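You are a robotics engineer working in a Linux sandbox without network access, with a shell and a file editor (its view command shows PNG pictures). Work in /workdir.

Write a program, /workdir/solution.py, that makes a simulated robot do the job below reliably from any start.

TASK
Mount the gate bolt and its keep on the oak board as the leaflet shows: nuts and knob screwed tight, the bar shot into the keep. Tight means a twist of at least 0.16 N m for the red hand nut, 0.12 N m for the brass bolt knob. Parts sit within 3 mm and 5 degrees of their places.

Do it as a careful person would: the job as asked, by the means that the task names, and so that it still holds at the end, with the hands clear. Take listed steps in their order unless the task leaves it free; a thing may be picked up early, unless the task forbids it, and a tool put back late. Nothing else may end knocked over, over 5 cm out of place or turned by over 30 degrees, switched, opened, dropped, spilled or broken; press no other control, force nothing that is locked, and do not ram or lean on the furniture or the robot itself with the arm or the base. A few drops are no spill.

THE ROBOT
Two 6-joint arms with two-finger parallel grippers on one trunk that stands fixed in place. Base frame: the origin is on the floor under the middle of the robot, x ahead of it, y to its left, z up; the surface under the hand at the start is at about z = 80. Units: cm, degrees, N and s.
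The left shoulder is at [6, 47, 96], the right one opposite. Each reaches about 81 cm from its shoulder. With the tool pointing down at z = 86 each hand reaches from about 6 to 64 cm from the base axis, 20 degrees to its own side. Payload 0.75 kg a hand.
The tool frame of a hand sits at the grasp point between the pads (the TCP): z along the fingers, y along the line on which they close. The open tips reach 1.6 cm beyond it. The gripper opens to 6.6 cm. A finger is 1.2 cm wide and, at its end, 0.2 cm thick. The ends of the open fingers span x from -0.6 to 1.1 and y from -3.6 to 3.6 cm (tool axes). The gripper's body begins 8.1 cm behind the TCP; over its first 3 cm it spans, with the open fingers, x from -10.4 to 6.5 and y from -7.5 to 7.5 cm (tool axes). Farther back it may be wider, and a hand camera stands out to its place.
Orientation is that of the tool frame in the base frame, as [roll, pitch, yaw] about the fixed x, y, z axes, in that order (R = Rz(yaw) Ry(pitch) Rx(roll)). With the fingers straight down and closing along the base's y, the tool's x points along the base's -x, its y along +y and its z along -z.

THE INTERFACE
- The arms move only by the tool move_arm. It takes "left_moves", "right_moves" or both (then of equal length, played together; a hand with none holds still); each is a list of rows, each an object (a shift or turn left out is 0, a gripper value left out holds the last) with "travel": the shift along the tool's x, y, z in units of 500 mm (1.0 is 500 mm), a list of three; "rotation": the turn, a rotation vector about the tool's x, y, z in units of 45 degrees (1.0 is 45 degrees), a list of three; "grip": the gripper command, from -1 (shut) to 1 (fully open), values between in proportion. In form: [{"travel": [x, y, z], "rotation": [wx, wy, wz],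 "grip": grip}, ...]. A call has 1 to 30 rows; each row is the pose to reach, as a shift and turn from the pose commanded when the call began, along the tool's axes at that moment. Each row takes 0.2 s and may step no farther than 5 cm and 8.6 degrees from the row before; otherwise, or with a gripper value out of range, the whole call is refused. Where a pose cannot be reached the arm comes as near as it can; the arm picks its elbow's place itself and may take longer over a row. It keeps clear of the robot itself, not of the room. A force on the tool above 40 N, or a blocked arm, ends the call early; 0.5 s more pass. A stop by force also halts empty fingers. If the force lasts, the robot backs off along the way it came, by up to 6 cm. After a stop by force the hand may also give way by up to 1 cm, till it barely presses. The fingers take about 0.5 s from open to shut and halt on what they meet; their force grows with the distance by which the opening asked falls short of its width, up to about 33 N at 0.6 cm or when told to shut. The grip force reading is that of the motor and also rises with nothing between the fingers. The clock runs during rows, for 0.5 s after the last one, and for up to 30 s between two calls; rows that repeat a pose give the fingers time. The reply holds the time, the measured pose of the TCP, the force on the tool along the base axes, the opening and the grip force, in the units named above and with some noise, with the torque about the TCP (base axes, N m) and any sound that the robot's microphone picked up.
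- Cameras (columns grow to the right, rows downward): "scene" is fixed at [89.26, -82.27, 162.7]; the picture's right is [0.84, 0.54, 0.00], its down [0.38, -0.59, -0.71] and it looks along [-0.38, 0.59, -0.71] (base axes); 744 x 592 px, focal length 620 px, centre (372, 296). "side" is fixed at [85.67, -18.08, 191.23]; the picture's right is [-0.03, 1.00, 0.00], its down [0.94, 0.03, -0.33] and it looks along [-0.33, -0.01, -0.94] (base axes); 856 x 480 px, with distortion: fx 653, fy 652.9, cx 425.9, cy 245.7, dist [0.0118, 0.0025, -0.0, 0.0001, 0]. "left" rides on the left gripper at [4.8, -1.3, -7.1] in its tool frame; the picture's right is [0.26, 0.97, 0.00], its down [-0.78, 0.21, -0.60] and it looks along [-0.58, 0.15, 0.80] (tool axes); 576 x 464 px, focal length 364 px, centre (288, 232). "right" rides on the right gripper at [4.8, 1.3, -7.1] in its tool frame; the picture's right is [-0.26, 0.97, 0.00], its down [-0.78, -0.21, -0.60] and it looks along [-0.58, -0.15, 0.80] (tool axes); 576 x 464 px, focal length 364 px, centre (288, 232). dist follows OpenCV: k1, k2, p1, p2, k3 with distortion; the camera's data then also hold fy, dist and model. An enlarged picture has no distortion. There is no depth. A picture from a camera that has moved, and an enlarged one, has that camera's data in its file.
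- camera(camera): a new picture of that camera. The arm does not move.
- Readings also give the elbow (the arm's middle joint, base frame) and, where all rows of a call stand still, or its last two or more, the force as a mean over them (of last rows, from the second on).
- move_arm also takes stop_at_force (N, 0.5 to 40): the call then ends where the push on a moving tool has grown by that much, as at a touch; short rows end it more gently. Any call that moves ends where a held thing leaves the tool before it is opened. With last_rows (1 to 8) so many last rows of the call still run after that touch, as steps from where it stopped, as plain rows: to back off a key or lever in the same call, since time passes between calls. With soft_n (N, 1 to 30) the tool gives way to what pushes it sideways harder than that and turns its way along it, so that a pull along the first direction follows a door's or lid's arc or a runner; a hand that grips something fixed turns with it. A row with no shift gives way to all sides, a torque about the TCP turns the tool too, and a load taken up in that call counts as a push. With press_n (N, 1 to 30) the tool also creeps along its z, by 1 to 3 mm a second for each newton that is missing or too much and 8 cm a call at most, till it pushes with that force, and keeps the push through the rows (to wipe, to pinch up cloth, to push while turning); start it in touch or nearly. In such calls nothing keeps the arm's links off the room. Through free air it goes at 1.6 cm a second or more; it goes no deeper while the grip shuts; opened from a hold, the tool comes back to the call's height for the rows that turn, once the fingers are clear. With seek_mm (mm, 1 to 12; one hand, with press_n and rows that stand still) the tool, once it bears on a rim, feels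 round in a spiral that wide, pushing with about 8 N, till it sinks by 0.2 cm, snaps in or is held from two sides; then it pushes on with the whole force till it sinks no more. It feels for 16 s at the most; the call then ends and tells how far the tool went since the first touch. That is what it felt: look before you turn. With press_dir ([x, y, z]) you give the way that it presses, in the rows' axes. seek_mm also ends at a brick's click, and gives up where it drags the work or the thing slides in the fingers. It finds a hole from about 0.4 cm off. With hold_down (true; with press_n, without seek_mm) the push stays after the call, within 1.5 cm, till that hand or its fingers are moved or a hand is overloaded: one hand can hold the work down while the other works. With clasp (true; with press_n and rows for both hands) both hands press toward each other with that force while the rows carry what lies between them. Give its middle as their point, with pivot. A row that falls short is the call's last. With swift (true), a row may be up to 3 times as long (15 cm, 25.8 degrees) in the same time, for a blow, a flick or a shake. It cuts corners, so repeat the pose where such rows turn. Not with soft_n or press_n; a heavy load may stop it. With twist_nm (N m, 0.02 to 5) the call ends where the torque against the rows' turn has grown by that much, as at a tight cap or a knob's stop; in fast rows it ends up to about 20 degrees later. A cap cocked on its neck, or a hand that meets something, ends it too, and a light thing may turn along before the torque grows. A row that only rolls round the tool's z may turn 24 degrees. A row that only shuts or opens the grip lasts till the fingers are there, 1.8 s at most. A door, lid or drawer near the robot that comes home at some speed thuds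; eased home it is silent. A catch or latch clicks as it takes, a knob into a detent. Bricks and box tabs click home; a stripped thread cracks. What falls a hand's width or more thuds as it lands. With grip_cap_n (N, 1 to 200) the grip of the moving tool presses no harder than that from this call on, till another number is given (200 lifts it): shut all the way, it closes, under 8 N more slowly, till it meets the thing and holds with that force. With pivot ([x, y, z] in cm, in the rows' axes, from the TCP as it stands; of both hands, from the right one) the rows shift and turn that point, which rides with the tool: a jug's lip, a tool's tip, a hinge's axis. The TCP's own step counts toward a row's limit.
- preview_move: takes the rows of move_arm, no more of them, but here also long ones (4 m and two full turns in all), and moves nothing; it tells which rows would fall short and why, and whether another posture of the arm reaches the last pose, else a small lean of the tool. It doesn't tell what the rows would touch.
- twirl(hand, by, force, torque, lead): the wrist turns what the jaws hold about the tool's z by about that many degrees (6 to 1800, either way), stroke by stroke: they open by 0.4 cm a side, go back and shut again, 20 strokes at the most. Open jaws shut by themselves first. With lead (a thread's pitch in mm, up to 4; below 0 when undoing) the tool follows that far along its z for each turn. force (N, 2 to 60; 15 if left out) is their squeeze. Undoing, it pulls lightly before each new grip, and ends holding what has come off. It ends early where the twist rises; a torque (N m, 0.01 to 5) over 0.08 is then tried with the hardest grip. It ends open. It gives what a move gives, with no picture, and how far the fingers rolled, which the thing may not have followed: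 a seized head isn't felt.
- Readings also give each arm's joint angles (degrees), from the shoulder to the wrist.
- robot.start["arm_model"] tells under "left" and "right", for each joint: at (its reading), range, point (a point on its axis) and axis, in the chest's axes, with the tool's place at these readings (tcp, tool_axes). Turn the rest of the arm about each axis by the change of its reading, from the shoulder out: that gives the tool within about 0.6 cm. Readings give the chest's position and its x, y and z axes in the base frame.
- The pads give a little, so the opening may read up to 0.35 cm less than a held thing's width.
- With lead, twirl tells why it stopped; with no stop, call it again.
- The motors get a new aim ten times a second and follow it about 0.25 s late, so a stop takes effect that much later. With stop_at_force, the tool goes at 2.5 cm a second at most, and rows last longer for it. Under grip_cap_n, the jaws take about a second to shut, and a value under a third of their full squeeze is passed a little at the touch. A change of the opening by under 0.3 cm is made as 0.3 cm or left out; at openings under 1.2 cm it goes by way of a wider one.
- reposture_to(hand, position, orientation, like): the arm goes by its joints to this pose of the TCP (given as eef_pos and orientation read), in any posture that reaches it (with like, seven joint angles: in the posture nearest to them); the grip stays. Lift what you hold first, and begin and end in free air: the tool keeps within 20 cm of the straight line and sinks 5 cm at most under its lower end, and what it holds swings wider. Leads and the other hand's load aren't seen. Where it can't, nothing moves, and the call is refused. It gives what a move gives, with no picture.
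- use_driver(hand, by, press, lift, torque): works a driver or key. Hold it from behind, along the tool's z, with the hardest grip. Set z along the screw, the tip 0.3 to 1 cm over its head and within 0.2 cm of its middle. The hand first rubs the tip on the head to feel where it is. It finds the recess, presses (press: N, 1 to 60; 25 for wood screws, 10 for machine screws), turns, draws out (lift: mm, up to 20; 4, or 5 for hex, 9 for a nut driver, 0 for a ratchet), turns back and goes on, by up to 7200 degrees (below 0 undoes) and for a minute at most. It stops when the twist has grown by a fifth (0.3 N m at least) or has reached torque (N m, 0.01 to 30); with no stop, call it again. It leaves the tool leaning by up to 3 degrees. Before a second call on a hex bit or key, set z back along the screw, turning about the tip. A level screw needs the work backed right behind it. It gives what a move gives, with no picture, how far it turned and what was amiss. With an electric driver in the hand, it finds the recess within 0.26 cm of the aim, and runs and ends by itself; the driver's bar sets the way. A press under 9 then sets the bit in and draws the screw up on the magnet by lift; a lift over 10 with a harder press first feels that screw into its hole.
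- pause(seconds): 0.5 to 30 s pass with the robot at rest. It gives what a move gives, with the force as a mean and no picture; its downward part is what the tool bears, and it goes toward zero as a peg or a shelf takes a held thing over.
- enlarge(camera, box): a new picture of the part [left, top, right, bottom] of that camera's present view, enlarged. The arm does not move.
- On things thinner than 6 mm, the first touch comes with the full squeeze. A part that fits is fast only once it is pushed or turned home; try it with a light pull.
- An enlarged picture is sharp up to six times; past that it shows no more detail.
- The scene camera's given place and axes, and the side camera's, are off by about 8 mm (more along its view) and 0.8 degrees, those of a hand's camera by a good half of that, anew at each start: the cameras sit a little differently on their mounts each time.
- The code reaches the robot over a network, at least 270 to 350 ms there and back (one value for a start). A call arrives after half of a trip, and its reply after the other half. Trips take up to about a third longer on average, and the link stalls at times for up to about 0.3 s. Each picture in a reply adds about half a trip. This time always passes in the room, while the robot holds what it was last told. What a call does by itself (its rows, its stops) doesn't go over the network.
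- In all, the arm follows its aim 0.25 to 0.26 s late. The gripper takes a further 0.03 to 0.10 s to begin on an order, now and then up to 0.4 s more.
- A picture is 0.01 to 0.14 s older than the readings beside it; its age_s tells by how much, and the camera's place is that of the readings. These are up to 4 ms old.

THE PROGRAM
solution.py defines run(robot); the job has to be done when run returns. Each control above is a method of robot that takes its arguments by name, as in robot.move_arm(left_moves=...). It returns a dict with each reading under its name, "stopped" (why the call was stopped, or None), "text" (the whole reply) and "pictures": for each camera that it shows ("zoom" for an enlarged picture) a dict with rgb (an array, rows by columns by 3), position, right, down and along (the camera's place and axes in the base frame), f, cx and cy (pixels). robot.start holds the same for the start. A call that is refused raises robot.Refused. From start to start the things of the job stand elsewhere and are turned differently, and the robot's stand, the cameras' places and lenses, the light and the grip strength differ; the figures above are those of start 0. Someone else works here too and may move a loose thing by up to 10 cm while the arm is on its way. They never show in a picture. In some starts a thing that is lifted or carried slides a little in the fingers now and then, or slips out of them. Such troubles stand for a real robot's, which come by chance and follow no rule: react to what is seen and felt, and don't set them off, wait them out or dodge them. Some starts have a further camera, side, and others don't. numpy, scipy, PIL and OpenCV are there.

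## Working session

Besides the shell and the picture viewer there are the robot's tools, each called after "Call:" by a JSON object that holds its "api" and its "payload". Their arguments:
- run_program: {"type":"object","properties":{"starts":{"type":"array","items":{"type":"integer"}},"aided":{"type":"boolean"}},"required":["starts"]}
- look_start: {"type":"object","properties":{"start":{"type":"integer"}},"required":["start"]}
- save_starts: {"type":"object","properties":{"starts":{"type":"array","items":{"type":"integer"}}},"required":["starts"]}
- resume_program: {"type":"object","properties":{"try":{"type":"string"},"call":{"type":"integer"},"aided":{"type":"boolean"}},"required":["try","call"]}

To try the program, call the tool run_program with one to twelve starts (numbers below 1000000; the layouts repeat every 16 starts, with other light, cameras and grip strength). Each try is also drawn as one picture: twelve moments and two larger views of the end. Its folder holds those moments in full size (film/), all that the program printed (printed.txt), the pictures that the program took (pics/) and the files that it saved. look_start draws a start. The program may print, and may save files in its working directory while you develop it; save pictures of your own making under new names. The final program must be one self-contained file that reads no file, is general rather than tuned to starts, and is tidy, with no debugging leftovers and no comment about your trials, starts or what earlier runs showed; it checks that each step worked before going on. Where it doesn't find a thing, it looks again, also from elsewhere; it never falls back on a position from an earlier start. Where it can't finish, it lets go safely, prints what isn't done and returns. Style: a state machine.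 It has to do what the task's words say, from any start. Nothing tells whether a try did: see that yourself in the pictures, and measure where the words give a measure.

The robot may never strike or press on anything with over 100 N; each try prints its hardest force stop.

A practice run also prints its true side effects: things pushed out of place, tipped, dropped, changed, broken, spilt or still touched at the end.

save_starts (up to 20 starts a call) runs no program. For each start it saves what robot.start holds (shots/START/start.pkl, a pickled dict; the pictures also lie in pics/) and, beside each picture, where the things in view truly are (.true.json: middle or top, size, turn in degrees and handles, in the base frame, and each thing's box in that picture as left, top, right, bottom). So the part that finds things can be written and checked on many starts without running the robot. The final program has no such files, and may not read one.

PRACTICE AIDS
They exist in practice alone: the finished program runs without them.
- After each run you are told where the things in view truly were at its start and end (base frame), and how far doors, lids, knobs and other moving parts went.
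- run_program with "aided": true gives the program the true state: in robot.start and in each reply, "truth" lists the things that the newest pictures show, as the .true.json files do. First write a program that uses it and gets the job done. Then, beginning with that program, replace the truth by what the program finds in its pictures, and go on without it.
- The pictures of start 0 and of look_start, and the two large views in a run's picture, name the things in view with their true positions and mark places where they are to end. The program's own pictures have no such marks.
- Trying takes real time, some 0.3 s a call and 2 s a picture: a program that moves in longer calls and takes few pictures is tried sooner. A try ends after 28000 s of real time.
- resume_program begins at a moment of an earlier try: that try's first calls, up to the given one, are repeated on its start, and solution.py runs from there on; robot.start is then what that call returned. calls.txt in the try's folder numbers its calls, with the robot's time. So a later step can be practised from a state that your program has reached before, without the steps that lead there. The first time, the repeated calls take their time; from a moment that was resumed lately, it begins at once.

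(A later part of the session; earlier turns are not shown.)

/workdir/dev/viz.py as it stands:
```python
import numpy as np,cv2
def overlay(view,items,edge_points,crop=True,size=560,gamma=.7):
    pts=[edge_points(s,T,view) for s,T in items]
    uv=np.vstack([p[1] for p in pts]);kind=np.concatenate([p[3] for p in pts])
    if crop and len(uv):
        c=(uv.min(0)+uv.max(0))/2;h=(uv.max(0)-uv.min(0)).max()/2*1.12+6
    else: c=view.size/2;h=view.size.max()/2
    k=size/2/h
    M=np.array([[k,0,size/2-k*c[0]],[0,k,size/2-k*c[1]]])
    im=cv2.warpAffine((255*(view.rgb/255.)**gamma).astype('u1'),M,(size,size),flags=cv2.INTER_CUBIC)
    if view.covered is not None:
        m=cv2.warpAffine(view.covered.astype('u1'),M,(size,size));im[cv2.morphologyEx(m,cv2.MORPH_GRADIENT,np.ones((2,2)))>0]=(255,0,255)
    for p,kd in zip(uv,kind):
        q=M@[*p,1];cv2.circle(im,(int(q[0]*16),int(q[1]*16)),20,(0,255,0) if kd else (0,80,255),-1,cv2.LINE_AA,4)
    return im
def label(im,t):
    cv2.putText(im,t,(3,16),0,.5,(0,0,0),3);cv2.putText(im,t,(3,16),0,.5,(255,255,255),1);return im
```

```bash
cd /workdir; for s in 83 86 87 108; do echo "== $s"; cat runs/044_start$s/printed.txt; wc -l runs/044_start$s/calls.txt; ls runs/044_start$s/pics | wc -l; done; cat dev/raw.py
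```

```text
== 83
bolt plate, pick: the left arm stopped in row 7 (left hand): the held thing left the tool; the commanded pose is now the measured one
bolt plate: done
keep, seat: the right arm stopped in row 7 (right hand): the held thing left the tool; the commanded pose is now the measured one
keep, plan: the keep is not found
keep, plan: the keep is not found
keep, plan: the keep is not found
keep, plan: the keep is not found
keep, plan: the keep is not found
keep, plan: the keep is not found
keep, plan: the keep is not found
not done: keep, nut 1, nut 2, nut 3, bar, knob
507 runs/044_start83/calls.txt
398
== 86
bolt plate: done
keep: done
nut 1: done
nut 2: done
nut 3: done
bar, insert: the left arm cannot reach that far
bar, shoot: the bar does not go home
bar, shoot: the bar does not go home
bar, shoot: the bar does not go home
bar, shoot: the bar does not go home
bar, shoot: the bar does not go home
bar, shoot: the bar does not go home
bar, shoot: the bar does not go home
not done: bar, knob
1709 runs/044_start86/calls.txt
1022
== 87
bolt plate: done
keep: done
nut 1: done
nut 2: done
nut 3: done
bar, insert: the fixed camera does not show the oak board
bar, insert: the fixed camera does not show the oak board
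bar, insert: the fixed camera does not show the oak board
bar, insert: the fixed camera does not show the oak board
bar, insert: the fixed camera does not show the oak board
bar, insert: the fixed camera does not show the oak board
bar, insert: the fixed camera does not show the oak board
bar, insert: the fixed camera does not show the oak board
not done: bar, knob
1208 runs/044_start87/calls.txt
778
== 108
bolt plate: done
keep: done
nut 1, plan: the nut is out of reach
nut 1, plan: the nut is out of reach
nut 1, plan: the nut is out of reach
nut 1, survey: too little of the table is seen to check the arms against
nut 1, pick: the nut is not where it was
nut 1, plan: the nut is out of reach
nut 1, plan: the nut is out of reach
nut 1, survey: too little of the table is seen to check the arms against
not done: nut 1, nut 2, nut 3, bar, knob
462 runs/044_start108/calls.txt
372
import sys;sys.path.insert(0,'/workdir/dev')
import glob,json,functools
from dev import *
@functools.cache
def files(run):
    d='/workdir/runs/'+run
    calls=[int(l.split()[0]) for l in open(d+'/calls.txt') if l.split() and l.split()[-1] in('camera','enlarge')]
    fs=sorted((f for f in glob.glob(d+'/pics/*.png') if not f.split('/')[-1].startswith('000')),key=lambda f:int(f.split('/')[-1].split('_')[0]))
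    return dict(zip(calls[::-1],fs[::-1]))
def job_at(run,call):
    n=max(c for c in (int(f.split('/')[-1].split('.')[0]) for f in glob.glob(f'/workdir/runs/{run}/snap/*')) if c<=call)
    j=unsnap(f'/workdir/runs/{run}/snap/{n}.pkl.gz',None);j.bench.__dict__.setdefault('refuted',[]);return j
def raw(run,call,job=None,width=None):
    """the view at that call, with its pose as the program had it"""
    f=files(run)[call];p=json.load(open(f[:-4]+'.json'));p['rgb']=cv2.imread(f)[...,::-1].copy();v=View(p)
    job=job or job_at(run,call)
    for l in open(f'/workdir/runs/{run}/moves.txt'):
        if int(l.split()[0])<call:
            job.hands.arms[l.split()[2]=='l'].width=float(l.split(' w')[1].split()[0])
    best=None
    for a in job.hands.arms:
        T=v.given@inv(a.given_mount);q=a.chain.solve(T,-5)
        if q is not None and (best is None or abs(q[0]-45)<best[0]):best=(abs(q[0]-45),a,a.chain.polished(T,q))
    if best is None:return v
    return v
def pose_view(v,a):
    T=v.given@inv(a.given_mount);a.read=a.chain.polished(T,a.chain.solve(T,-5))
    v.T,v.arm,v.read,v.width=a.T@a.mount,a,a.read,a.width;a.mask_fingers(v);return v
def sheet(ims,n=4,out='/tmp/a.png'):
    ims=list(ims)
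    while len(ims)%n:ims.append(0*ims[0])
    cv2.imwrite(out,np.vstack([np.hstack(ims[i:i+n]) for i in range(0,len(ims),n)])[...,::-1])
```

View /workdir/runs/044_start108/film.png

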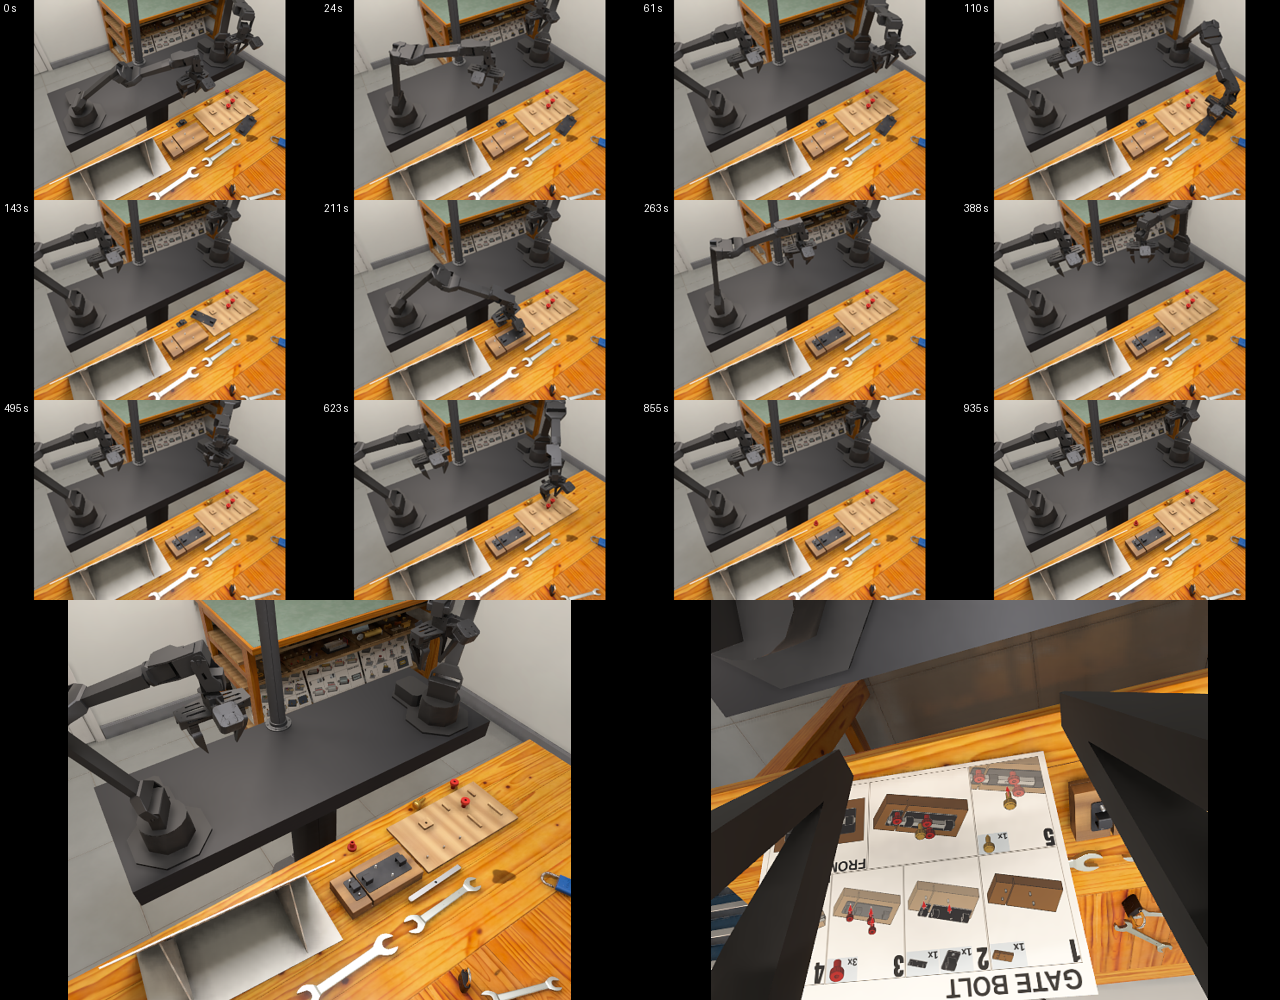

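```bash
cd /workdir; sed -n 1,12p runs/044_start108/calls.txt; sed -n 150,200p runs/044_start108/calls.txt | cut -c1-150; ls runs/044_start108; cat dev/src/60_plan.py
```

```text
1 3.9 s move_arm
2 6.5 s move_arm
3 8.6 s move_arm
4 8.8 s camera
5 11.8 s move_arm
6 12.1 s camera
7 14.7 s move_arm
8 15.9 s move_arm
9 16.2 s camera
10 17.5 s move_arm
11 17.8 s camera
12 19.4 s move_arm
150 269.7 s move_arm
151 270.0 s camera
152 273.3 s move_arm
153 273.6 s camera
154 276.2 s move_arm
155 276.5 s camera
156 279.0 s move_arm
157 279.3 s camera
158 282.3 s move_arm
159 282.6 s camera
160 285.1 s move_arm
161 285.4 s camera
162 288.4 s move_arm
163 289.6 s move_arm
164 291.8 s move_arm
165 292.1 s camera
166 295.0 s move_arm
167 295.3 s camera
168 297.9 s move_arm
169 298.2 s camera
170 302.1 s move_arm
171 302.4 s camera
172 305.8 s move_arm
173 306.1 s camera
174 308.6 s move_arm
175 308.9 s camera
176 311.3 s move_arm
177 311.6 s camera
178 314.6 s move_arm
179 314.8 s camera
180 317.4 s move_arm
181 317.7 s camera
182 320.6 s move_arm
183 346.3 s move_arm
184 347.9 s move_arm
185 348.9 s move_arm
186 350.5 s move_arm
187 352.8 s move_arm
188 353.0 s camera
189 356.0 s move_arm
190 356.3 s camera
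191 358.9 s move_arm
192 359.1 s camera
193 363.1 s move_arm
194 363.4 s camera
195 366.8 s move_arm
196 367.1 s camera
197 369.7 s move_arm
198 369.9 s camera
199 372.3 s move_arm
200 372.6 s camera
calls.txt
film
film.png
pics
printed.txt
solution.py


# ---------------------------------------------------------------- grips, and the leaflet's steps

MOUNT, GIVE, CARRY = "mount", "give", "carry"


@dataclass(eq=False)
class Grip:
    T: np.ndarray  # the tool's pose in the part's frame
    width: float
    opening: float
    use: str  # to mount the part, to give it to the other hand, or only to carry it elsewhere
    cost: float


def grips(use, tips, approach, closing, width, opening, cost=0.0, leans=(0, 10, 20, 28, 36), slant=0):
    """Grips with the fingertips at a point, leaning either way about the line on which they close.
    With a slant they meet the part's faces askew, and tip it as they shut."""
    R = np.stack([np.cross(closing, approach), closing, approach], 1)
    return [Grip(pose(R, tips) @ shift(0, 0, -0.3 * np.sin(np.radians(abs(lean))) - width * abs(slant) / 120)
                 @ turn(askew * X) @ turn(lean * Y) @ shift(-PAD), width, opening, use, cost + (lean / 20) ** 2)
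            for lean in sorted({sign * lean for lean in leans for sign in (-1, 1)}) for askew in {-slant, slant}]


FAR = 0, 10, 20, 28, 36, 45
GRIPS = {
    PLATE: grips(MOUNT, (-4.7, 0, 0.6), -Z, Y, 1.94, 3.6, 0.3)
    + grips(MOUNT, (0, 0, -0.1), -Z, Y, 5.8, 6.6, 1.2, (0, 10, 20))
    + [grip for x in (-4.7, 4.7) for use, slant in ((GIVE, 0), (CARRY, 12))
       for grip in grips(use, (x, 0, 0.6), -Z, Y, 1.94, 3.8, 0.4 + slant / 6, FAR, slant)]
    + [grip for x in (-5, 5) for grip in grips(CARRY, (x, 0, 1.0), -Z, X, 2.0, 3.8, 6, FAR[2:], 8)],
    KEEP: grips(MOUNT, (0, 0, 1.1), -Z, Y, 1.94, 3.8) + grips(CARRY, (0, 0, 0.8), -Z, Y, 1.94, 3.8, 1.5, FAR, 12)
    + grips(CARRY, (0, 0, -0.05), -Z, X, 3.0, 4.6, 2.0) + grips(CARRY, (0, 0, 1.0), -Z, X, 2.0, 3.8, 6, FAR[2:], 8),
    NUT: grips(MOUNT, (0, 0, 2.1), -Z, Y, 2.38, 4.0, leans=(0,))
    + grips(CARRY, (0, 0, 1.9), -Z, Y, 2.38, 4.0, 0.3, FAR[1:])
    + grips(GIVE, (0.4, 0, 0.7), X, Y, 1.3, 3.0, 0, FAR) + grips(GIVE, (0, 0, 1.0), Z, Y, 1.3, 3.0, 0, FAR),
    KNOB: grips(MOUNT, (0, 0, 3.45), -Z, Y, 2.5, 4.1, leans=(7,))[:1]  # leaning so that the camera sees the shank
    + grips(GIVE, (0.4, 0, 1.7), X, Y, 1.1, 3.0, 0, FAR) + grips(GIVE, (0, 0, 2.0), Z, Y, 1.1, 3.0, 1.0),
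    BAR: grips(MOUNT, (-1.2, 0, -0.3), -Z, Y, 1.3, 3.2)
    + [grip for x in (-2.2, 2.2) for approach, closing in ((Y, Z), (-Y, Z), (Z, Y))
       for grip in grips(GIVE, x * X + 0.35 * approach, approach, closing, 1.3, 3.2, leans=(0, 14, 28))]
    + [grip for x in (-4, 0, 4) for approach, closing in ((Y, Z), (-Y, Z), (Z, Y), (-Z, Y))
       for opening, cost, leans, slant in ((3.4, 2 + abs(x) / 2, (0, 20, 34), 12), (2.3, 12, (0, 44), 19))
       for grip in grips(CARRY, x * X + 0.35 * approach, approach, closing, 1.3, opening, cost, leans, slant)],
}
SCREWING = {NUT: GRIPS[NUT][0], KNOB: grips(MOUNT, (0, 0, 3.45), -Z, Y, 2.5, 4.1, leans=(0,))[0]}
BAR_ENDS = grips(CARRY, (-7.6, 0, -0.25), -Z, Y, 1.3, 3.2, leans=(0, 10, 20, 28))
BAR_NUDGES = grips(CARRY, (-9.7, 0, -0.3), -Z, Y, 0.0, 0.0, leans=(0, 10, 20, 28))
ROUND = NUT, KNOB


def as_offered(kind):
    """A round part that is seen end on shows little of its tilt, which the hand that offers it knows better."""
    return replace(kind, sigma=(1, 1, 1, 0.4, 0.4, 0.01)) if kind in ROUND else kind


def spins(kind):
    """The turns that leave a part looking the same."""
    return [turn(a * Z) for a in range(0, 360, 20)] if kind in ROUND else ABOUT


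def levelled(kind, T):
    """A round part's pose, put quite upright if it nearly is, or else with its y level."""
    axis = T[:3, 2]
    if kind not in ROUND:
        return T
    if abs(axis[2]) > 0.97:
        about = shift(0, 0, 2.3)
        return pose(swing(axis, Z * np.sign(axis[2])) @ T[:3, :3], apply(T, about[:3, 3])) @ inv(about)
    y = unit(np.cross(Z, axis))
    T = pose(np.stack([np.cross(y, axis), y, axis], 1), T[:3, 3])
    return shift(0, 0, max(0.0, TABLE - 0.3 - corners(kind.boxes, T)[:, 2].min())) @ T


def alike(kind, T, known):
    """Of the poses in which a part looks as it does at T, the one nearest to a known pose."""
    if kind in ROUND:
        return pose(swing(known[:3, 2], T[:3, 2]) @ known[:3, :3], T[:3, 3])
    return max((T @ spin for spin in ABOUT), key=lambda A: A[:3, 0] @ known[:3, 0])


def gripped(kind, T):
    """A part's pose in the tool's frame once the fingers have squared and centred it."""
    if kind in ROUND:
        R = swing(T[:3, 2], unit(T[:3, 2] * [1, 0, 1]))
    else:
        axis = max(T[:3, :3].T, key=lambda a: abs(a[1]))
        R = swing(axis, Y * np.sign(axis[1]))
    T = shift(PAD) @ pose(R) @ shift(-PAD) @ T
    return shift(0, -T[1, 3], 0) @ T


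@dataclass(eq=False)
class Step:
    name: str
    kind: Kind
    place: np.ndarray  # on the oak board
    entry: float = 0.0  # how high over its place the part first meets the studs, or the hole
    thread: float = 0.0  # how much of that is screwed
    torque: float = 0.0

    @property
    def way(self):
        """The poses on the oak board through which the hand takes the part without letting go."""
        if self.kind is BAR:
            return [shift(x, 0, BAR_Z) for x in (BAR_START, BAR_BALANCED)]
        return [self.place @ shift(0, 0, self.thread)]


BAR_X, BAR_Z, BAR_START, BAR_BALANCED, REAR_GUIDE, PITCH = 0.0, 0.95, -17.25, -9.45, PLATE_X - 6, 0.1
GATES = np.array([REAR_GUIDE, PLATE_X + 4, KEEP_X - 1]) - 8.5  # where the bar's middle is as its nose meets a guide
BAR_HELD = GATES[0] + 2.1  # from here on the rear guide holds the bar by itself
STEPS = [Step("bolt plate", PLATE, shift(PLATE_X, 0, 0), STUD_TOP), Step("keep", KEEP, shift(KEEP_X, 0, 0), STUD_TOP),
         *(Step(f"nut {i + 1}", NUT, shift(*xy, SHEET), 0.9, 0.7, 0.28) for i, xy in enumerate(STUDS)),
         Step("bar", BAR, shift(BAR_X, 0, BAR_Z)), Step("knob", KNOB, shift(BAR_X, 0, BAR_Z - 0.05), 0.72, 0.62, 0.22)]


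def bar_at_rest(x):
    """The bar's pose in the guides with its middle at x. While that is behind the plate, its tail hangs down."""
    edge = PLATE_X - 6.5
    return shift(edge, 0, BAR_Z) @ turn(-3.3 * (x < edge) * Y) @ shift(x - edge, 0, 0)


# ---------------------------------------------------------------- planning

HOVER = 6.0
FINE = tuple(np.r_[0:3:0.2, 3:6:0.6])


class Room:
    """The table, the robot's stand, boxes on the table and, as balls, the other arm."""

    def __init__(self, boxes, balls=None):
        boxes = [box((-200, -200, 0), (200, 200, TABLE)), box((-50, -60, 0), (18.8, 60, 83.5)), *boxes]
        self.inverse = np.array([inv(middle)[:3] for middle, _ in boxes])
        self.half, self.balls = np.array([half for _, half in boxes]), balls

    def gaps(self, balls):
        d = np.abs(self.inverse @ np.c_[balls[:, :3], np.ones(len(balls))].T) - self.half[..., None]
        d = np.linalg.norm(np.maximum(d, 0), axis=1) + np.minimum(d.max(1), 0)
        gaps = d.min(0) - balls[:, 3]
        return gaps if self.balls is None else np.minimum(gaps, apart(balls, self.balls))


def leeway(gaps, balls, T):
    """The least share of the gap that a hand at T should keep; the fingertips may all but touch."""
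    back = (apply(T, PAD) - balls[:, :3]) @ T[:3, 2]
    slack = np.maximum(0.5 - 0.2 * back, 0)
    return ((gaps + slack) / (np.clip(0.2 + 0.16 * back, 0.2, 2.5) + slack)).min()


def crowding(share):
    return 12 * max(0.0, 1 - share) ** 2 if share > 0.1 else np.inf


def stretch(arm, T):
    """What it costs in reach to have the tool at a pose, or at each of many."""
    wrist = T[..., :3, :3] @ arm.chain.wrist + T[..., :3, 3]
    spare = arm.chain.length - np.linalg.norm(wrist - arm.chain.shoulder, axis=-1)
    return np.where(spare > 0.7, (np.maximum(8 - spare, 0) / 3) ** 2, np.inf)


def strain(arm, T, opening, room, back=HOVER):
    """What it costs to work with the tool at a pose, coming from behind it and going off upwards."""
    cost = stretch(arm, T)
    joints = [arm.chain.solve(A, margin) if np.isfinite(cost) else None
              for A, margin in ((T, 7), (T @ shift(0, 0, -back), 3), (shift(0, 0, back / 2) @ T, 3))]
    if any(q is None for q in joints) or np.ptp(joints, axis=0).max() > 45:
        return np.inf
    balls = [arm.bulk(q, opening) for q in joints[:2]]
    share = min(leeway(room.gaps(b), b, T) for b in balls)
    return cost + crowding(share) + (joints[0][5] / 170) ** 4 + 3 * (1 - ramp(joints[0][4], 20, 45))


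def cheapest(bounds, exact, limit=150):
    """The least of exact(i), a cost with what goes with it; bounds[i] is known not to exceed that cost."""
    best = np.inf, None
    for i in np.argsort(bounds)[:limit]:
        if bounds[i] >= best[0] - 0.05:
            break
        best = min(best, exact(i), key=lambda found: found[0])
    return best


def from_over(T):
    """Whether a tool pose suits a thing that lies on the table."""
    return T[2, 2] < -0.62 and abs(T[2, 1]) < 0.36


@dataclass(eq=False)
class Pick:
    arm: Arm
    thing: Thing
    spin: np.ndarray
    grip: Grip
    cost: float = 0.0
    spot: np.ndarray = None  # where the part is to be set down again, if it can't go on in this grip

    @property
    def T(self):
        return self.spin @ self.grip.T


class Planner:
    """Chooses how the part for one step gets into a hand that can mount it."""

    RELAY, HANDOVER = 4.0, 8.0

    def __init__(self, bench, arms, step):
        self.bench, self.arms, self.step, self.kind = bench, arms, step, step.kind
        self.room = Room(bench.boxes(step.name))
        self.onward = functools.cache(self.onward)

    def mounting(self, arm, G, opening):
        """The cost of mounting a part that is held with the tool at G in its frame, and the part's spin."""
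        costs = [np.mean([strain(arm, self.bench.oak.T @ T @ spin @ G, opening, self.room, 4.0) for T in self.step.way])
                 for spin in spins(self.kind)[:1 if self.kind is BAR else None]]
        lean = angle(G[:3, 2], -Z) / (20 if self.kind is BAR else 13)
        return 1.5 * min(costs) + lean ** 2, spins(self.kind)[np.argmin(costs)]

    def farthest(self, arm, G, opening, x):
        """How far on the oak board a hand at G in the bar's frame can take the bar's middle from x."""
        for x in np.arange(x, BAR_X + 0.2, 0.1):
            T = self.bench.oak.T @ shift(x + 0.1, 0, BAR_Z) @ G
            q, balls = arm.chain.solve(T), placed(T, hand_balls(opening, arm.sign, FINE))
            if q is None or self.room.gaps(balls[balls[:, 2] > T[2, 3] - 0.8]).min() < 0.2:
                break
        return min(x, BAR_X)

    def pushing(self, options, x):
        """The best of these grips, and the arm for it, to move the bar on from x."""
        def cost(arm, grip):
            end = self.farthest(arm, grip.T, grip.width, x)
            way = [self.bench.oak.T @ shift(at, 0, BAR_Z) @ grip.T for at in (x, max(x, end - 0.6))]
            useless = np.inf if end < min(x + 1, BAR_X) else 0
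            return useless + grip.cost + BAR_X - end + sum(strain(arm, T, grip.opening, self.room, 4.0) for T in way)

        picks = [Pick(arm, None, np.eye(4), grip, cost(arm, grip)) for arm in self.arms for grip in options]
        return min((pick for pick in picks if np.isfinite(pick.cost)), key=lambda pick: pick.cost, default=None)

    def arc(self, arm, grip):
        """The longest run of spins, in degrees from first to last, through which a hand can screw the part."""
        def roll(spin):
            T = self.bench.oak.T @ self.step.place @ turn(spin * Z) @ grip.T
            q = arm.chain.solve(T, 7)
            balls = None if q is None else arm.bulk(q, grip.opening)
            return q[5] if q is not None and leeway(self.room.gaps(balls), balls, T) > 0.35 else np.nan

        rolls = [roll(-5 * i) for i in range(72)]
        goes_on = np.diff(rolls + rolls) > 0
        runs = [list(run) for free, run in itertools.groupby(range(len(goes_on)), goes_on.__getitem__) if free]
        run = max(runs, key=len, default=[0])
        return -5 * run[0], -5 * (run[-1] + 1)

    def meeting(self, giver, G, opening):
        """The cost of handing a part over, with the part's pose for that and the taker's spin and grip."""
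        taker, = (arm for arm in self.arms if arm is not giver)
        giving, takes = placed(G, hand_balls(opening, giver.sign, FINE)), []
        for spin, grip in itertools.product(spins(self.kind), GRIPS[self.kind]):
            if grip.use == MOUNT:
                balls = placed(spin @ grip.T, hand_balls(grip.opening, taker.sign, FINE))
                cost = crowding(leeway(apart(balls, giving) - 0.5, balls, spin @ grip.T))
                if self.kind is BAR and apply(G, PAD)[0] * apply(spin @ grip.T, PAD)[0] > 0:
                    cost += 25  # on the same half of the bar the fingers would be in each other's way
                if np.isfinite(cost):
                    takes.append(Pick(taker, None, spin, grip, cost + grip.cost + self.onward(taker, grip)))
        if not takes:
            return np.inf, None
        x = max(self.bench.front + 8, 34)
        hands = np.array([shift(x, y, TABLE + 11) @ turn(bearing * Z) @ turn(-giver.sign * lean * X)
                          @ pointing_down((0, 0, 0), roll) for y in (-4, 4) for bearing in (-25, 0, 25)
                          for lean in (25, 35, 45, 55, 65, 75) for roll in range(0, 360, 15)])
        parts = hands @ inv(G)
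        taking = parts[:, None] @ np.array([take.T for take in takes])
        extra = 3 * (1 + hands[:, None, 2, 2]) ** 2 + 3 * (1 + taking[..., 2, 2]) ** 2 + [t.cost for t in takes]

        def exact(index):
            i, j = np.unravel_index(index, extra.shape)
            cost = strain(giver, hands[i], opening, self.room)
            cost += strain(taker, taking[i, j], takes[j].grip.opening, self.room) if np.isfinite(cost) else 0
            return cost + extra[i, j], (parts[i], takes[j])

        return cheapest((extra + stretch(giver, hands)[:, None] + stretch(taker, taking)).ravel(), exact)

    def onward(self, arm, grip):
        """The cost of all that follows once that arm has the part in that grip."""
        if grip.use == MOUNT:
            return self.mounting(arm, grip.T, grip.opening)[0]
        return self.HANDOVER + self.meeting(arm, grip.T, grip.opening)[0] if grip.use == GIVE else np.inf

    def picks(self, thing):
        """All ways of taking a part as it lies, wherever that may be."""
        lying = self.kind in ROUND and abs(thing.T[2, 2]) < 0.97
        turns = [(turn(a * Z), abs(a) / 10) for a in (0, -18, 18)] if lying else [(T, 0) for T in spins(self.kind)]
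        return [Pick(arm, thing, spin, grip, grip.cost + cost) for spin, cost in turns for grip in GRIPS[self.kind]
                if from_over(thing.T @ spin @ grip.T) for arm in self.arms]

    def best_of(self, picks, T, room):
        """The cheapest of these picks on a part at the pose T."""
        def exact(i):
            return picks[i].cost + strain(picks[i].arm, T @ picks[i].T, picks[i].grip.opening, room), picks[i]

        return cheapest([pick.cost + stretch(pick.arm, T @ pick.T) for pick in picks], exact, 40)

    def spots(self, thing):
        """Poses in which a part can be set down much as it lies, each with a cost for uneven ground."""
        T, bench = thing.T, self.bench
        up = max((sign * axis for axis in T[:3, :3].T for sign in (-1, 1)), key=lambda axis: axis[2])
        R = T[:3, :3] if self.kind in ROUND else swing(up, Z) @ T[:3, :3]
        P = corners(self.kind.boxes, pose(R))
        rest = pose(R, -np.r_[(P.min(0) + P.max(0))[:2] / 2, P[:, 2].min()])
        ground, poses, costs = bench.ground(thing), [], []
        firm = np.minimum(ground, 0.9)  # the stands on the parts board are too small to bear anything steadily
        for yaw in range(0, 360, 20):
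            outline = footprint(self.kind.boxes, turn(yaw * Z) @ rest, 2) > 0.1
            wider = cv2.dilate(outline.astype("u1"), np.ones((3, 3)))
            high, low = cv2.dilate(ground, wider), cv2.erode(firm, wider)
            if self.kind in (PLATE, BAR):
                xy = (np.indices(outline.shape).T - len(outline) // 2) @ (rot(yaw * Z) @ R)[:2, :2]
                quarters = [outline & (a * xy[..., 0] > 1.5) & (b * xy[..., 1] > (1.5 if self.kind is PLATE else -9))
                            for a in (-1, 1) for b in (-1, 1)]
                low = np.min([cv2.dilate(firm, quarter.astype("u1")) for quarter in quarters], 0)
            free = (high < 4) & (high - low < (1.0 if self.kind in (PLATE, BAR) else 0.1))
            free[1::2] = free[:, 1::2] = False
            places = np.tile(turn(yaw * Z) @ rest, (free.sum(), 1, 1))
            places[:, :3, 3] += bench.grid[free] + high[free, None] * Z
            poses.append(places)
            costs.append(4 * (high - low)[free] + 2 * ramp(bench.front - bench.grid[free, 0], -10, -3))
        return np.concatenate(poses), np.concatenate(costs), Thing(self.kind, rest)

    def relay(self, thing, firsts, room, onward=True):
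        """The cheapest of these picks together with a spot for the part, from which it can go on if that is asked."""
        poses, costs, resting = self.spots(thing)
        costs = costs + 0.02 * np.linalg.norm(poses[:, :3, 3] - thing.T[:3, 3], axis=1)
        legs = [firsts, self.with_onward(self.picks(resting))] if onward else [firsts]
        bounds = costs + sum(np.min([p.cost + stretch(p.arm, poses @ p.T) for p in picks] or np.inf, 0)
                             for picks in legs)

        def exact(i):
            found = [self.best_of(picks, poses[i], room) for picks in legs]
            return costs[i] + sum(cost for cost, _ in found), found[0][1] and replace(found[0][1], spot=poses[i])

        return cheapest(bounds, exact)

    def with_onward(self, picks):
        picks = [replace(pick, cost=pick.cost + self.onward(pick.arm, pick.grip)) for pick in picks]
        return [pick for pick in picks if np.isfinite(pick.cost)]

    def fetch(self, things):
        """The best pick among these parts, or None."""
        best, options = (np.inf, None), []
        for thing in things:
            room = Room(self.bench.boxes(thing))
            picks = [replace(p, cost=p.cost + strain(p.arm, thing.T @ p.T, p.grip.opening, room))
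                     for p in self.picks(thing)]
            picks = sorted((pick for pick in picks if np.isfinite(pick.cost)), key=lambda pick: pick.cost)
            best = min([best] + [(pick.cost, pick) for pick in self.with_onward(picks)], key=lambda f: f[0])
            options += [(thing, picks[:30], room)] if picks else []
        for thing, picks, room in options:
            if picks[0].cost + self.RELAY < best[0]:
                cost, pick = self.relay(thing, picks, room)
                best = min(best, (cost + self.RELAY, pick), key=lambda f: f[0])
        return best[1] and replace(best[1], cost=best[0])
```

```bash
cd /workdir; cat dev/dev.py; cat dev/src/40_calib.py
```

```text
"""development wrapper: trace, overlays, snapshots"""
import sys,os,pickle,time,traceback,io
sys.path.insert(0,'/workdir/dev')
import cv2;cv2.setNumThreads(1)
import sol,numpy as np
from sol import *
from viz import overlay,label
np.set_printoptions(precision=2,suppress=True,linewidth=200)
class G:n=0;clock=0;job=None;truth=None;fits=[];f=None;ov=0
def log(*a):G.f.write(f'[{G.n} {G.clock:.0f}s] '+' '.join(str(x) for x in a)+'\n');G.f.flush()
class Rob:
    def __init__(s,robot):s.robot=robot;s.start=robot.start;s.Refused=robot.Refused;s.calls=open('moves.txt','w')
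    def __getattr__(s,name):
        def call(**kw):
            try:r=getattr(s.robot,name)(**kw)
            except s.Refused as e:log('REFUSED',e);raise
            G.n+=1;G.clock=r.get('clock',G.clock)
            if r.get('truth'):G.truth=r['truth']
            if r.get('stopped'):log('STOP',r['stopped'])
            if name=='move_arm':
                sd='left' if 'left_moves' in kw else 'right';t=r['text']
                s.calls.write(f"{G.n} {G.clock} {sd[0]} rows{len(kw[sd+'_moves'])} p{r[sd+'_eef_pos']} F{r[sd+'_ft_force']} M{r[sd+'_moment']} w{r[sd+'_grip_width']} f{r[sd+'_finger_force']}\n");s.calls.flush()
                for l in t.split('\n'):
                    if any(w in l.lower() for w in('sound','heard','thud','crack','click','short','itself')):log('TEXT',l[:200])
            return r
        return call
REG={}
for k in (OAK,TRAY,LEAFLET,PLATE,KEEP,BAR,NUT,KNOB):REG['k'+k.name]=k
for s in STEPS:REG['s'+s.name]=s
def snap(job):
    ids={id(v):k for k,v in REG.items()}
    class P(pickle.Pickler):
        def persistent_id(s,o):
            if isinstance(o,Rob):return 'robot'
            if isinstance(o,np.ndarray) and o.ndim==3 and o.dtype=='u1':return 'rgb'
            return ids.get(id(o))
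    for a in job.hands.arms:a.reply={k:v for k,v in a.reply.items() if k not in('pictures','truth')}
    import gzip
    with gzip.open(f'snap/{G.n}.pkl.gz','wb',1) as f:P(f).dump(job)
def unsnap(path,robot):
    import gzip
    class U(pickle.Unpickler):
        def persistent_load(s,k):return robot if k=='robot' else None if k=='rgb' else REG[k]
    job=U(gzip.open(path,'rb')).load()
    if 'doubted' not in job.__dict__:
        job.doubted=None
        if job.state.value>=3:job.state=State(job.state.value+1)
    return job
FIT=sol.fit
def fit_(sights,T,*a,**k):
    r=FIT(sights,T,*a,**k)
    if G.fits is not None:G.fits.append((sights,r,T))
    return r
sol.fit=fit_
def show(name,best=False):
    if not G.fits:return ''
    sights,(T,share),T0=max(G.fits,key=lambda f:f[1][1]) if best else G.fits[-1]
    try:
        im=np.hstack([overlay(v,[(s,T)],edge_points,crop=False,size=480) for s,v in sights[-2:]])
        cv2.imwrite(f'ov/{G.n:04d}_{name}.jpg',label(im,f'{G.n} {name} {share:.2f}')[...,::-1],[1,82])
    except Exception as e:log('ov fail',e)
    d=inv(T0)@T
    return f'share {share:.2f} d{d[:3,3]} {rotvec(d[:3,:3])}'
def wrap(owner,name,after,fits=False):
    f=getattr(owner,name)
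    def g(*a,**k):
        if fits:G.fits=[]
        r='FAIL'
        try:r=f(*a,**k);return r
        finally:
            try:log(name,after(a,k,r))
            except Exception as e:log(name,'log fail',repr(e))
            if fits:G.fits=None
    setattr(owner,name,g)
def brief(T):return f'{T[:3,3]} z{T[:3,2]} yaw{angle_about(Z,X,T[:3,0]):.1f}'
SO=Hands.sight_oak
def sight_oak_(h,arm,points,but=None,*a,**k):
    T0=h.bench.oak.T;v=SO(h,arm,points,but,*a,**k)
    if G.job.state not in(State.SCREW,) or G.job.strokes<1:
        os.makedirs('dump',exist_ok=True)
        pickle.dump(dict(T0=T0,T=h.bench.oak.T,points=points,but=but,state=G.job.state.name,step=G.job.step.name,mounted={n:(t.kind.name,t.T) for n,t in h.bench.mounted.items()},
            views=[(cv2.imencode('.jpg',x.rgb,[1,96])[1],x.T,x.f,x.c,np.packbits(x.covered)) for x in v]),open(f'dump/{G.n}.pkl','wb'))
    return v
Hands.sight_oak=sight_oak_
wrap(Hands,'align_scene',lambda a,k,r:show('scene',True)+f' {sorted(round(float(f[1][1]),2) for f in G.fits)}',True)
def watch_log(a,k,r):
    F=G.fits;G.fits=F[:2];s=show('sceneoak',True);G.fits=F[2:];return s+' | '+show('scenebar',True)+f' {[round(float(f[1][1]),2) for f in G.fits]} rel '+brief(inv(a[0].bench.oak.T)@a[1].load)
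wrap(Hands,'watch_bar',watch_log,True)
wrap(Job,'is_in_place',lambda a,k,r:f'{r}')
wrap(Hands,'is_fast',lambda a,k,r:f'{r}')
wrap(Hands,'sight_move',lambda a,k,r:f'{r} of {a[3]} shares {[round(float(f[1][1]),2) for f in G.fits]}'+show('move',True)[:0],True)
wrap(Hands,'is_down',lambda a,k,r:f'{r} {difference(a[1].load,a[2])}')
wrap(Job,'feed',lambda a,k,r:f'{r} gate {a[2]:.2f} x {a[0].bar_x(a[1]):.2f}')
wrap(Hands,'sight_oak',lambda a,k,r:show('oak',True)+' '+brief(a[0].bench.oak.T),True)
wrap(Hands,'sight_marks',lambda a,k,r:' | '.join(f'{f[1][1]:.2f} {(inv(f[2])@f[1][0]@shift(np.mean(a[2],0)))[:2,3]-np.mean(a[2],0)[:2]} {rotvec((inv(f[2])@f[1][0])[:3,:3])[2]:.2f}' for f in G.fits)+show('marks',True)[:0],True)
wrap(Hands,'sight_held',lambda a,k,r:show('held',True)+f' w{a[1].width} nominal {a[1].held.T[:3,3]}',True)
wrap(Hands,'grasp',lambda a,k,r:show('grasp')+f' w{a[1].width}',True)
wrap(Bench,'refit',lambda a,k,r:a[1]+' '+show('refit')+' '+brief(a[0].mounted[a[1]].T),True)
wrap(Hands,'close_in',lambda a,k,r:f'miss {a[1].miss(a[2],PAD)} w{a[1].width}')
wrap(Hands,'wind',lambda a,k,r:f'{r} {a[3]:.0f} twist {a[1].twist:.3f} q5 {a[1].q[5]:.0f}')
wrap(Hands,'lower',lambda a,k,r:f'{r if r=="FAIL" else round(r,2)} part-goal {difference(a[1].T@a[1].held.T,a[2])} entry {a[3]}')
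wrap(Hands,'travel',lambda a,k,r:f'{a[1].side} to {a[2][:3,3]} lean {angle(a[2][:3,2],-Z):.0f} miss {a[1].miss(a[2])[:3]} q {a[1].q.round()}')
wrap(Arm,'settle',lambda a,k,r:f'{r}' if r=='FAIL' else f'{r:.3f} miss {a[0].miss(a[1],a[2])}')
wrap(Planner,'fetch',lambda a,k,r:r and f'{r.arm.side} {r.grip.use} cost {r.cost:.1f} thing {brief(r.thing.T)} spot {None if r.spot is None else r.spot[:3,3]}')
def bench_log(a,k,r):
    B=a[0];return f'missed {[m.name for m in r]} oak {B.oak and brief(B.oak.T)} '+' '.join(f'\n      {t.kind.name} {brief(t.T)}' for t in B.loose)
wrap(Bench,'survey',bench_log)
wrap(sol,'measure_joints',lambda a,k,r:f'{r} {[x.offsets for x in a[0]]}')
FOL=Arm.follow
def follow_(a,path,learn=True,*x,**k):
    q0=a.q;r=FOL(a,path,learn,*x,**k)
    with open('lead.txt','a') as f:f.write(' '.join(f'{x:.4f}' for x in np.r_[G.n,a.sign,learn and not r,a.held.kind.weight if a.held else 0,a.aim-a.read,a.heading,path[-1]-q0,path[-1]-a.q,a.chain.slopes(a.q)[2],a.q,len(path)])+'\n')
    return r
Arm.follow=follow_
IDF=sol.identify
def identify_(kind,poses,views):
    if len(views)>1:return IDF(kind,poses,views)
    T,share=IDF(kind,poses,views);G.fits=[([(kind.shape,views[0])],(T,share),poses[0])];log('identify',kind.name,show('first'));G.fits=None;return T,share
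sol.identify=identify_
def runner(resume=None,until=None,prepare=None,limit=3000):
    def run(robot):
        G.f=open('trace.txt','w');G.fits=None;os.makedirs('snap',exist_ok=True);os.makedirs('ov',exist_ok=True);R=Rob(robot)
        if resume:G.n=resume[1];job=unsnap(f'/workdir/runs/{resume[0]}/snap/{resume[1]}.pkl.gz',R)
        else:job=Job(R)
        G.job=job;job.bench.__dict__.setdefault('refuted',[]);job.__dict__.setdefault('doubted',None)
        for a in job.hands.arms:
            if resume:a.astray=True
        if resume and not hasattr(job.hands,'scene'):job.hands.robot=R;job.hands.scene=View(R.camera(camera='scene')['pictures']['scene'])
        if prepare:prepare(job,R)
        P=print
        def pr(*a):
            log('PRINT',*a)
            if not str(a[0]).endswith(': done'):P(f'[{G.n}]',*a)
        sol.print=pr
        try:
            while job.state is not State.DONE and G.clock<limit:
                if until and until(job):break
                log('=====',job.state.name,job.step.name,f'cpu {time.process_time():.0f}')
                if G.n and job.state not in(State.SCREW,):snap(job)
                job.advance()
        except Exception:log(traceback.format_exc());P(traceback.format_exc()[-700:])
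        import resource
        P(f'end {G.clock:.0f}s todo {len(job.todo)} cpu {time.process_time():.0f} rss {resource.getrusage(0).ru_maxrss//1024}')
    return run


# ---------------------------------------------------------------- calibration

def measure_mount(arm):
    """Finds where the camera sits on the hand, from the fingers at three openings."""
    sights = []
    for opening in (4.2, 2.2, arm.WIDEST):
        arm.jaws(opening)
        view = arm.look()
        view.T, view.covered[:] = arm.mount, False
        sights.append((fingers(arm.width), view))
    spans = (1.2, 0.8, 0.5, 0.3, 0.15, 0.1)
    T, share = surest(fit(sights, shift(arm.mount[:3, 2] * d), [0.8] * 3 + [0.6] * 3, spans, np.eye(4))
                      for d in (0, -1, 1))
    if share > 0.5:
        arm.mount = inv(T) @ arm.mount
    return share > 0.5


def level_grid(low, high, z, scale):
    x, y = np.meshgrid(np.arange(low[0], high[0], 1 / scale), np.arange(low[1], high[1], 1 / scale))
    return np.stack([x, y, np.full_like(x, z)], -1)


def from_above(view, grid):
    """The picture laid onto a grid of points, and which of them it shows."""
    uv = np.clip(view.project(grid), -5, 5000).astype("f4")
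    return cv2.remap(view.rgb, uv, None, cv2.INTER_CUBIC, borderMode=cv2.BORDER_REPLICATE), view.shows(grid)


def table_matches(views):
    """Spots on the table seen in two pictures: the two pictures' numbers and the two rays."""
    low, scale = np.array([15, -50]), 10
    grid, sift, found = level_grid(low, (80, 60), TABLE, scale), cv2.SIFT_create(contrastThreshold=0.01), []
    for view in views:
        image, shown = from_above(view, grid)
        wooden = shown & (image[..., 0].astype(int) - image[..., 2] > 50) & (view.depth(grid) < 50)
        spots, codes = sift.detectAndCompute(image[..., 1].copy(), cv2.erode(wooden.astype("u1"), np.ones((9, 9))))
        xy = np.array([spot.pt for spot in spots]).reshape(-1, 2) / scale + low
        rays = (np.c_[xy, np.full(len(xy), TABLE)] - view.T[:3, 3]) @ view.T[:3, :3]
        found.append((xy, rays / rays[:, 2:], codes))
    matches = []
    for i, j in itertools.combinations(range(len(views)), 2):
        (xy1, rays1, codes1), (xy2, rays2, codes2) = found[i], found[j]
        if min(len(xy1), len(xy2)) < 10:
            continue
        pairs = [(m.queryIdx, m.trainIdx) for m, second in cv2.BFMatcher().knnMatch(codes1, codes2, k=2)
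                 if m.distance < 0.85 * second.distance and np.linalg.norm(xy1[m.queryIdx] - xy2[m.trainIdx]) < 8]
        if len(pairs) >= 10:
            a, b = np.array(pairs).T
            agree = np.flatnonzero(cv2.findHomography(xy1[a], xy2[b], cv2.RANSAC, 0.12)[1])
            if len(agree) >= 10:
                matches += [(i, j, *rays1[a[k]], *rays2[b[k]]) for k in agree[::1 + len(agree) // 30]]
    return np.array(matches).reshape(-1, 8)


def measure_joints(arms, views):
    """Finds the joints' offsets that bring all pictures of the table into agreement, starting from the known."""
    matches = table_matches(views)
    first, second = matches[:, :2].T.astype(int)
    sigma = np.r_[np.tile([0.7, 1.0, 1.0, 2.5, 2.5, 2.0], len(arms)),
                  np.tile([0.1, 0.15, 0.15, 0.3, 0.3, 0.3], len(views))]

    def cameras(x):
        offsets, play = np.split(x.reshape(-1, 6), [len(arms)])
        return np.array([view.arm.chain.forward(view.read + offsets[arms.index(view.arm)] + extra) @ view.arm.mount
                         for view, extra in zip(views, play)])

    def misfit(x):
        C = cameras(x)
        d = np.einsum("nij,nj->ni", C[first, :3, :3], matches[:, 2:5])
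        P = C[first, :3, 3] + d * ((TABLE - C[first, 2, 3]) / d[:, 2])[:, None]
        Q = np.einsum("nji,nj->ni", C[second, :3, :3], P - C[second, :3, 3])
        return ((Q[:, :2] / Q[:, 2:] - matches[:, 5:7]) * views[0].f).ravel()

    x = known = np.r_[np.ravel([arm.offsets for arm in arms]), np.zeros(6 * len(views))]
    for tolerance in (30, 10, 4, 2, 1, 1):
        r = misfit(x)
        J = np.stack([(misfit(x + 1e-3 * e) - r) / 1e-3 for e in np.eye(len(x))], 1)
        w = 1 / (1 + (r / tolerance) ** 2)
        H = J.T @ (J * w[:, None]) + np.diag(sigma ** -2)
        x = x - np.linalg.solve(H, J.T @ (w * r) + (x - known) / sigma ** 2)
    for arm, offsets in zip(arms, x.reshape(-1, 6)):
        arm.offsets = offsets.copy()
    for view, T in zip(views, cameras(x)):
        view.T = T
    good = np.abs(misfit(x)).reshape(-1, 2).max(1) < 1.5
    return [sum(views[i].arm is arm or views[j].arm is arm for i, j in zip(first[good], second[good]))
            for arm in arms]
```

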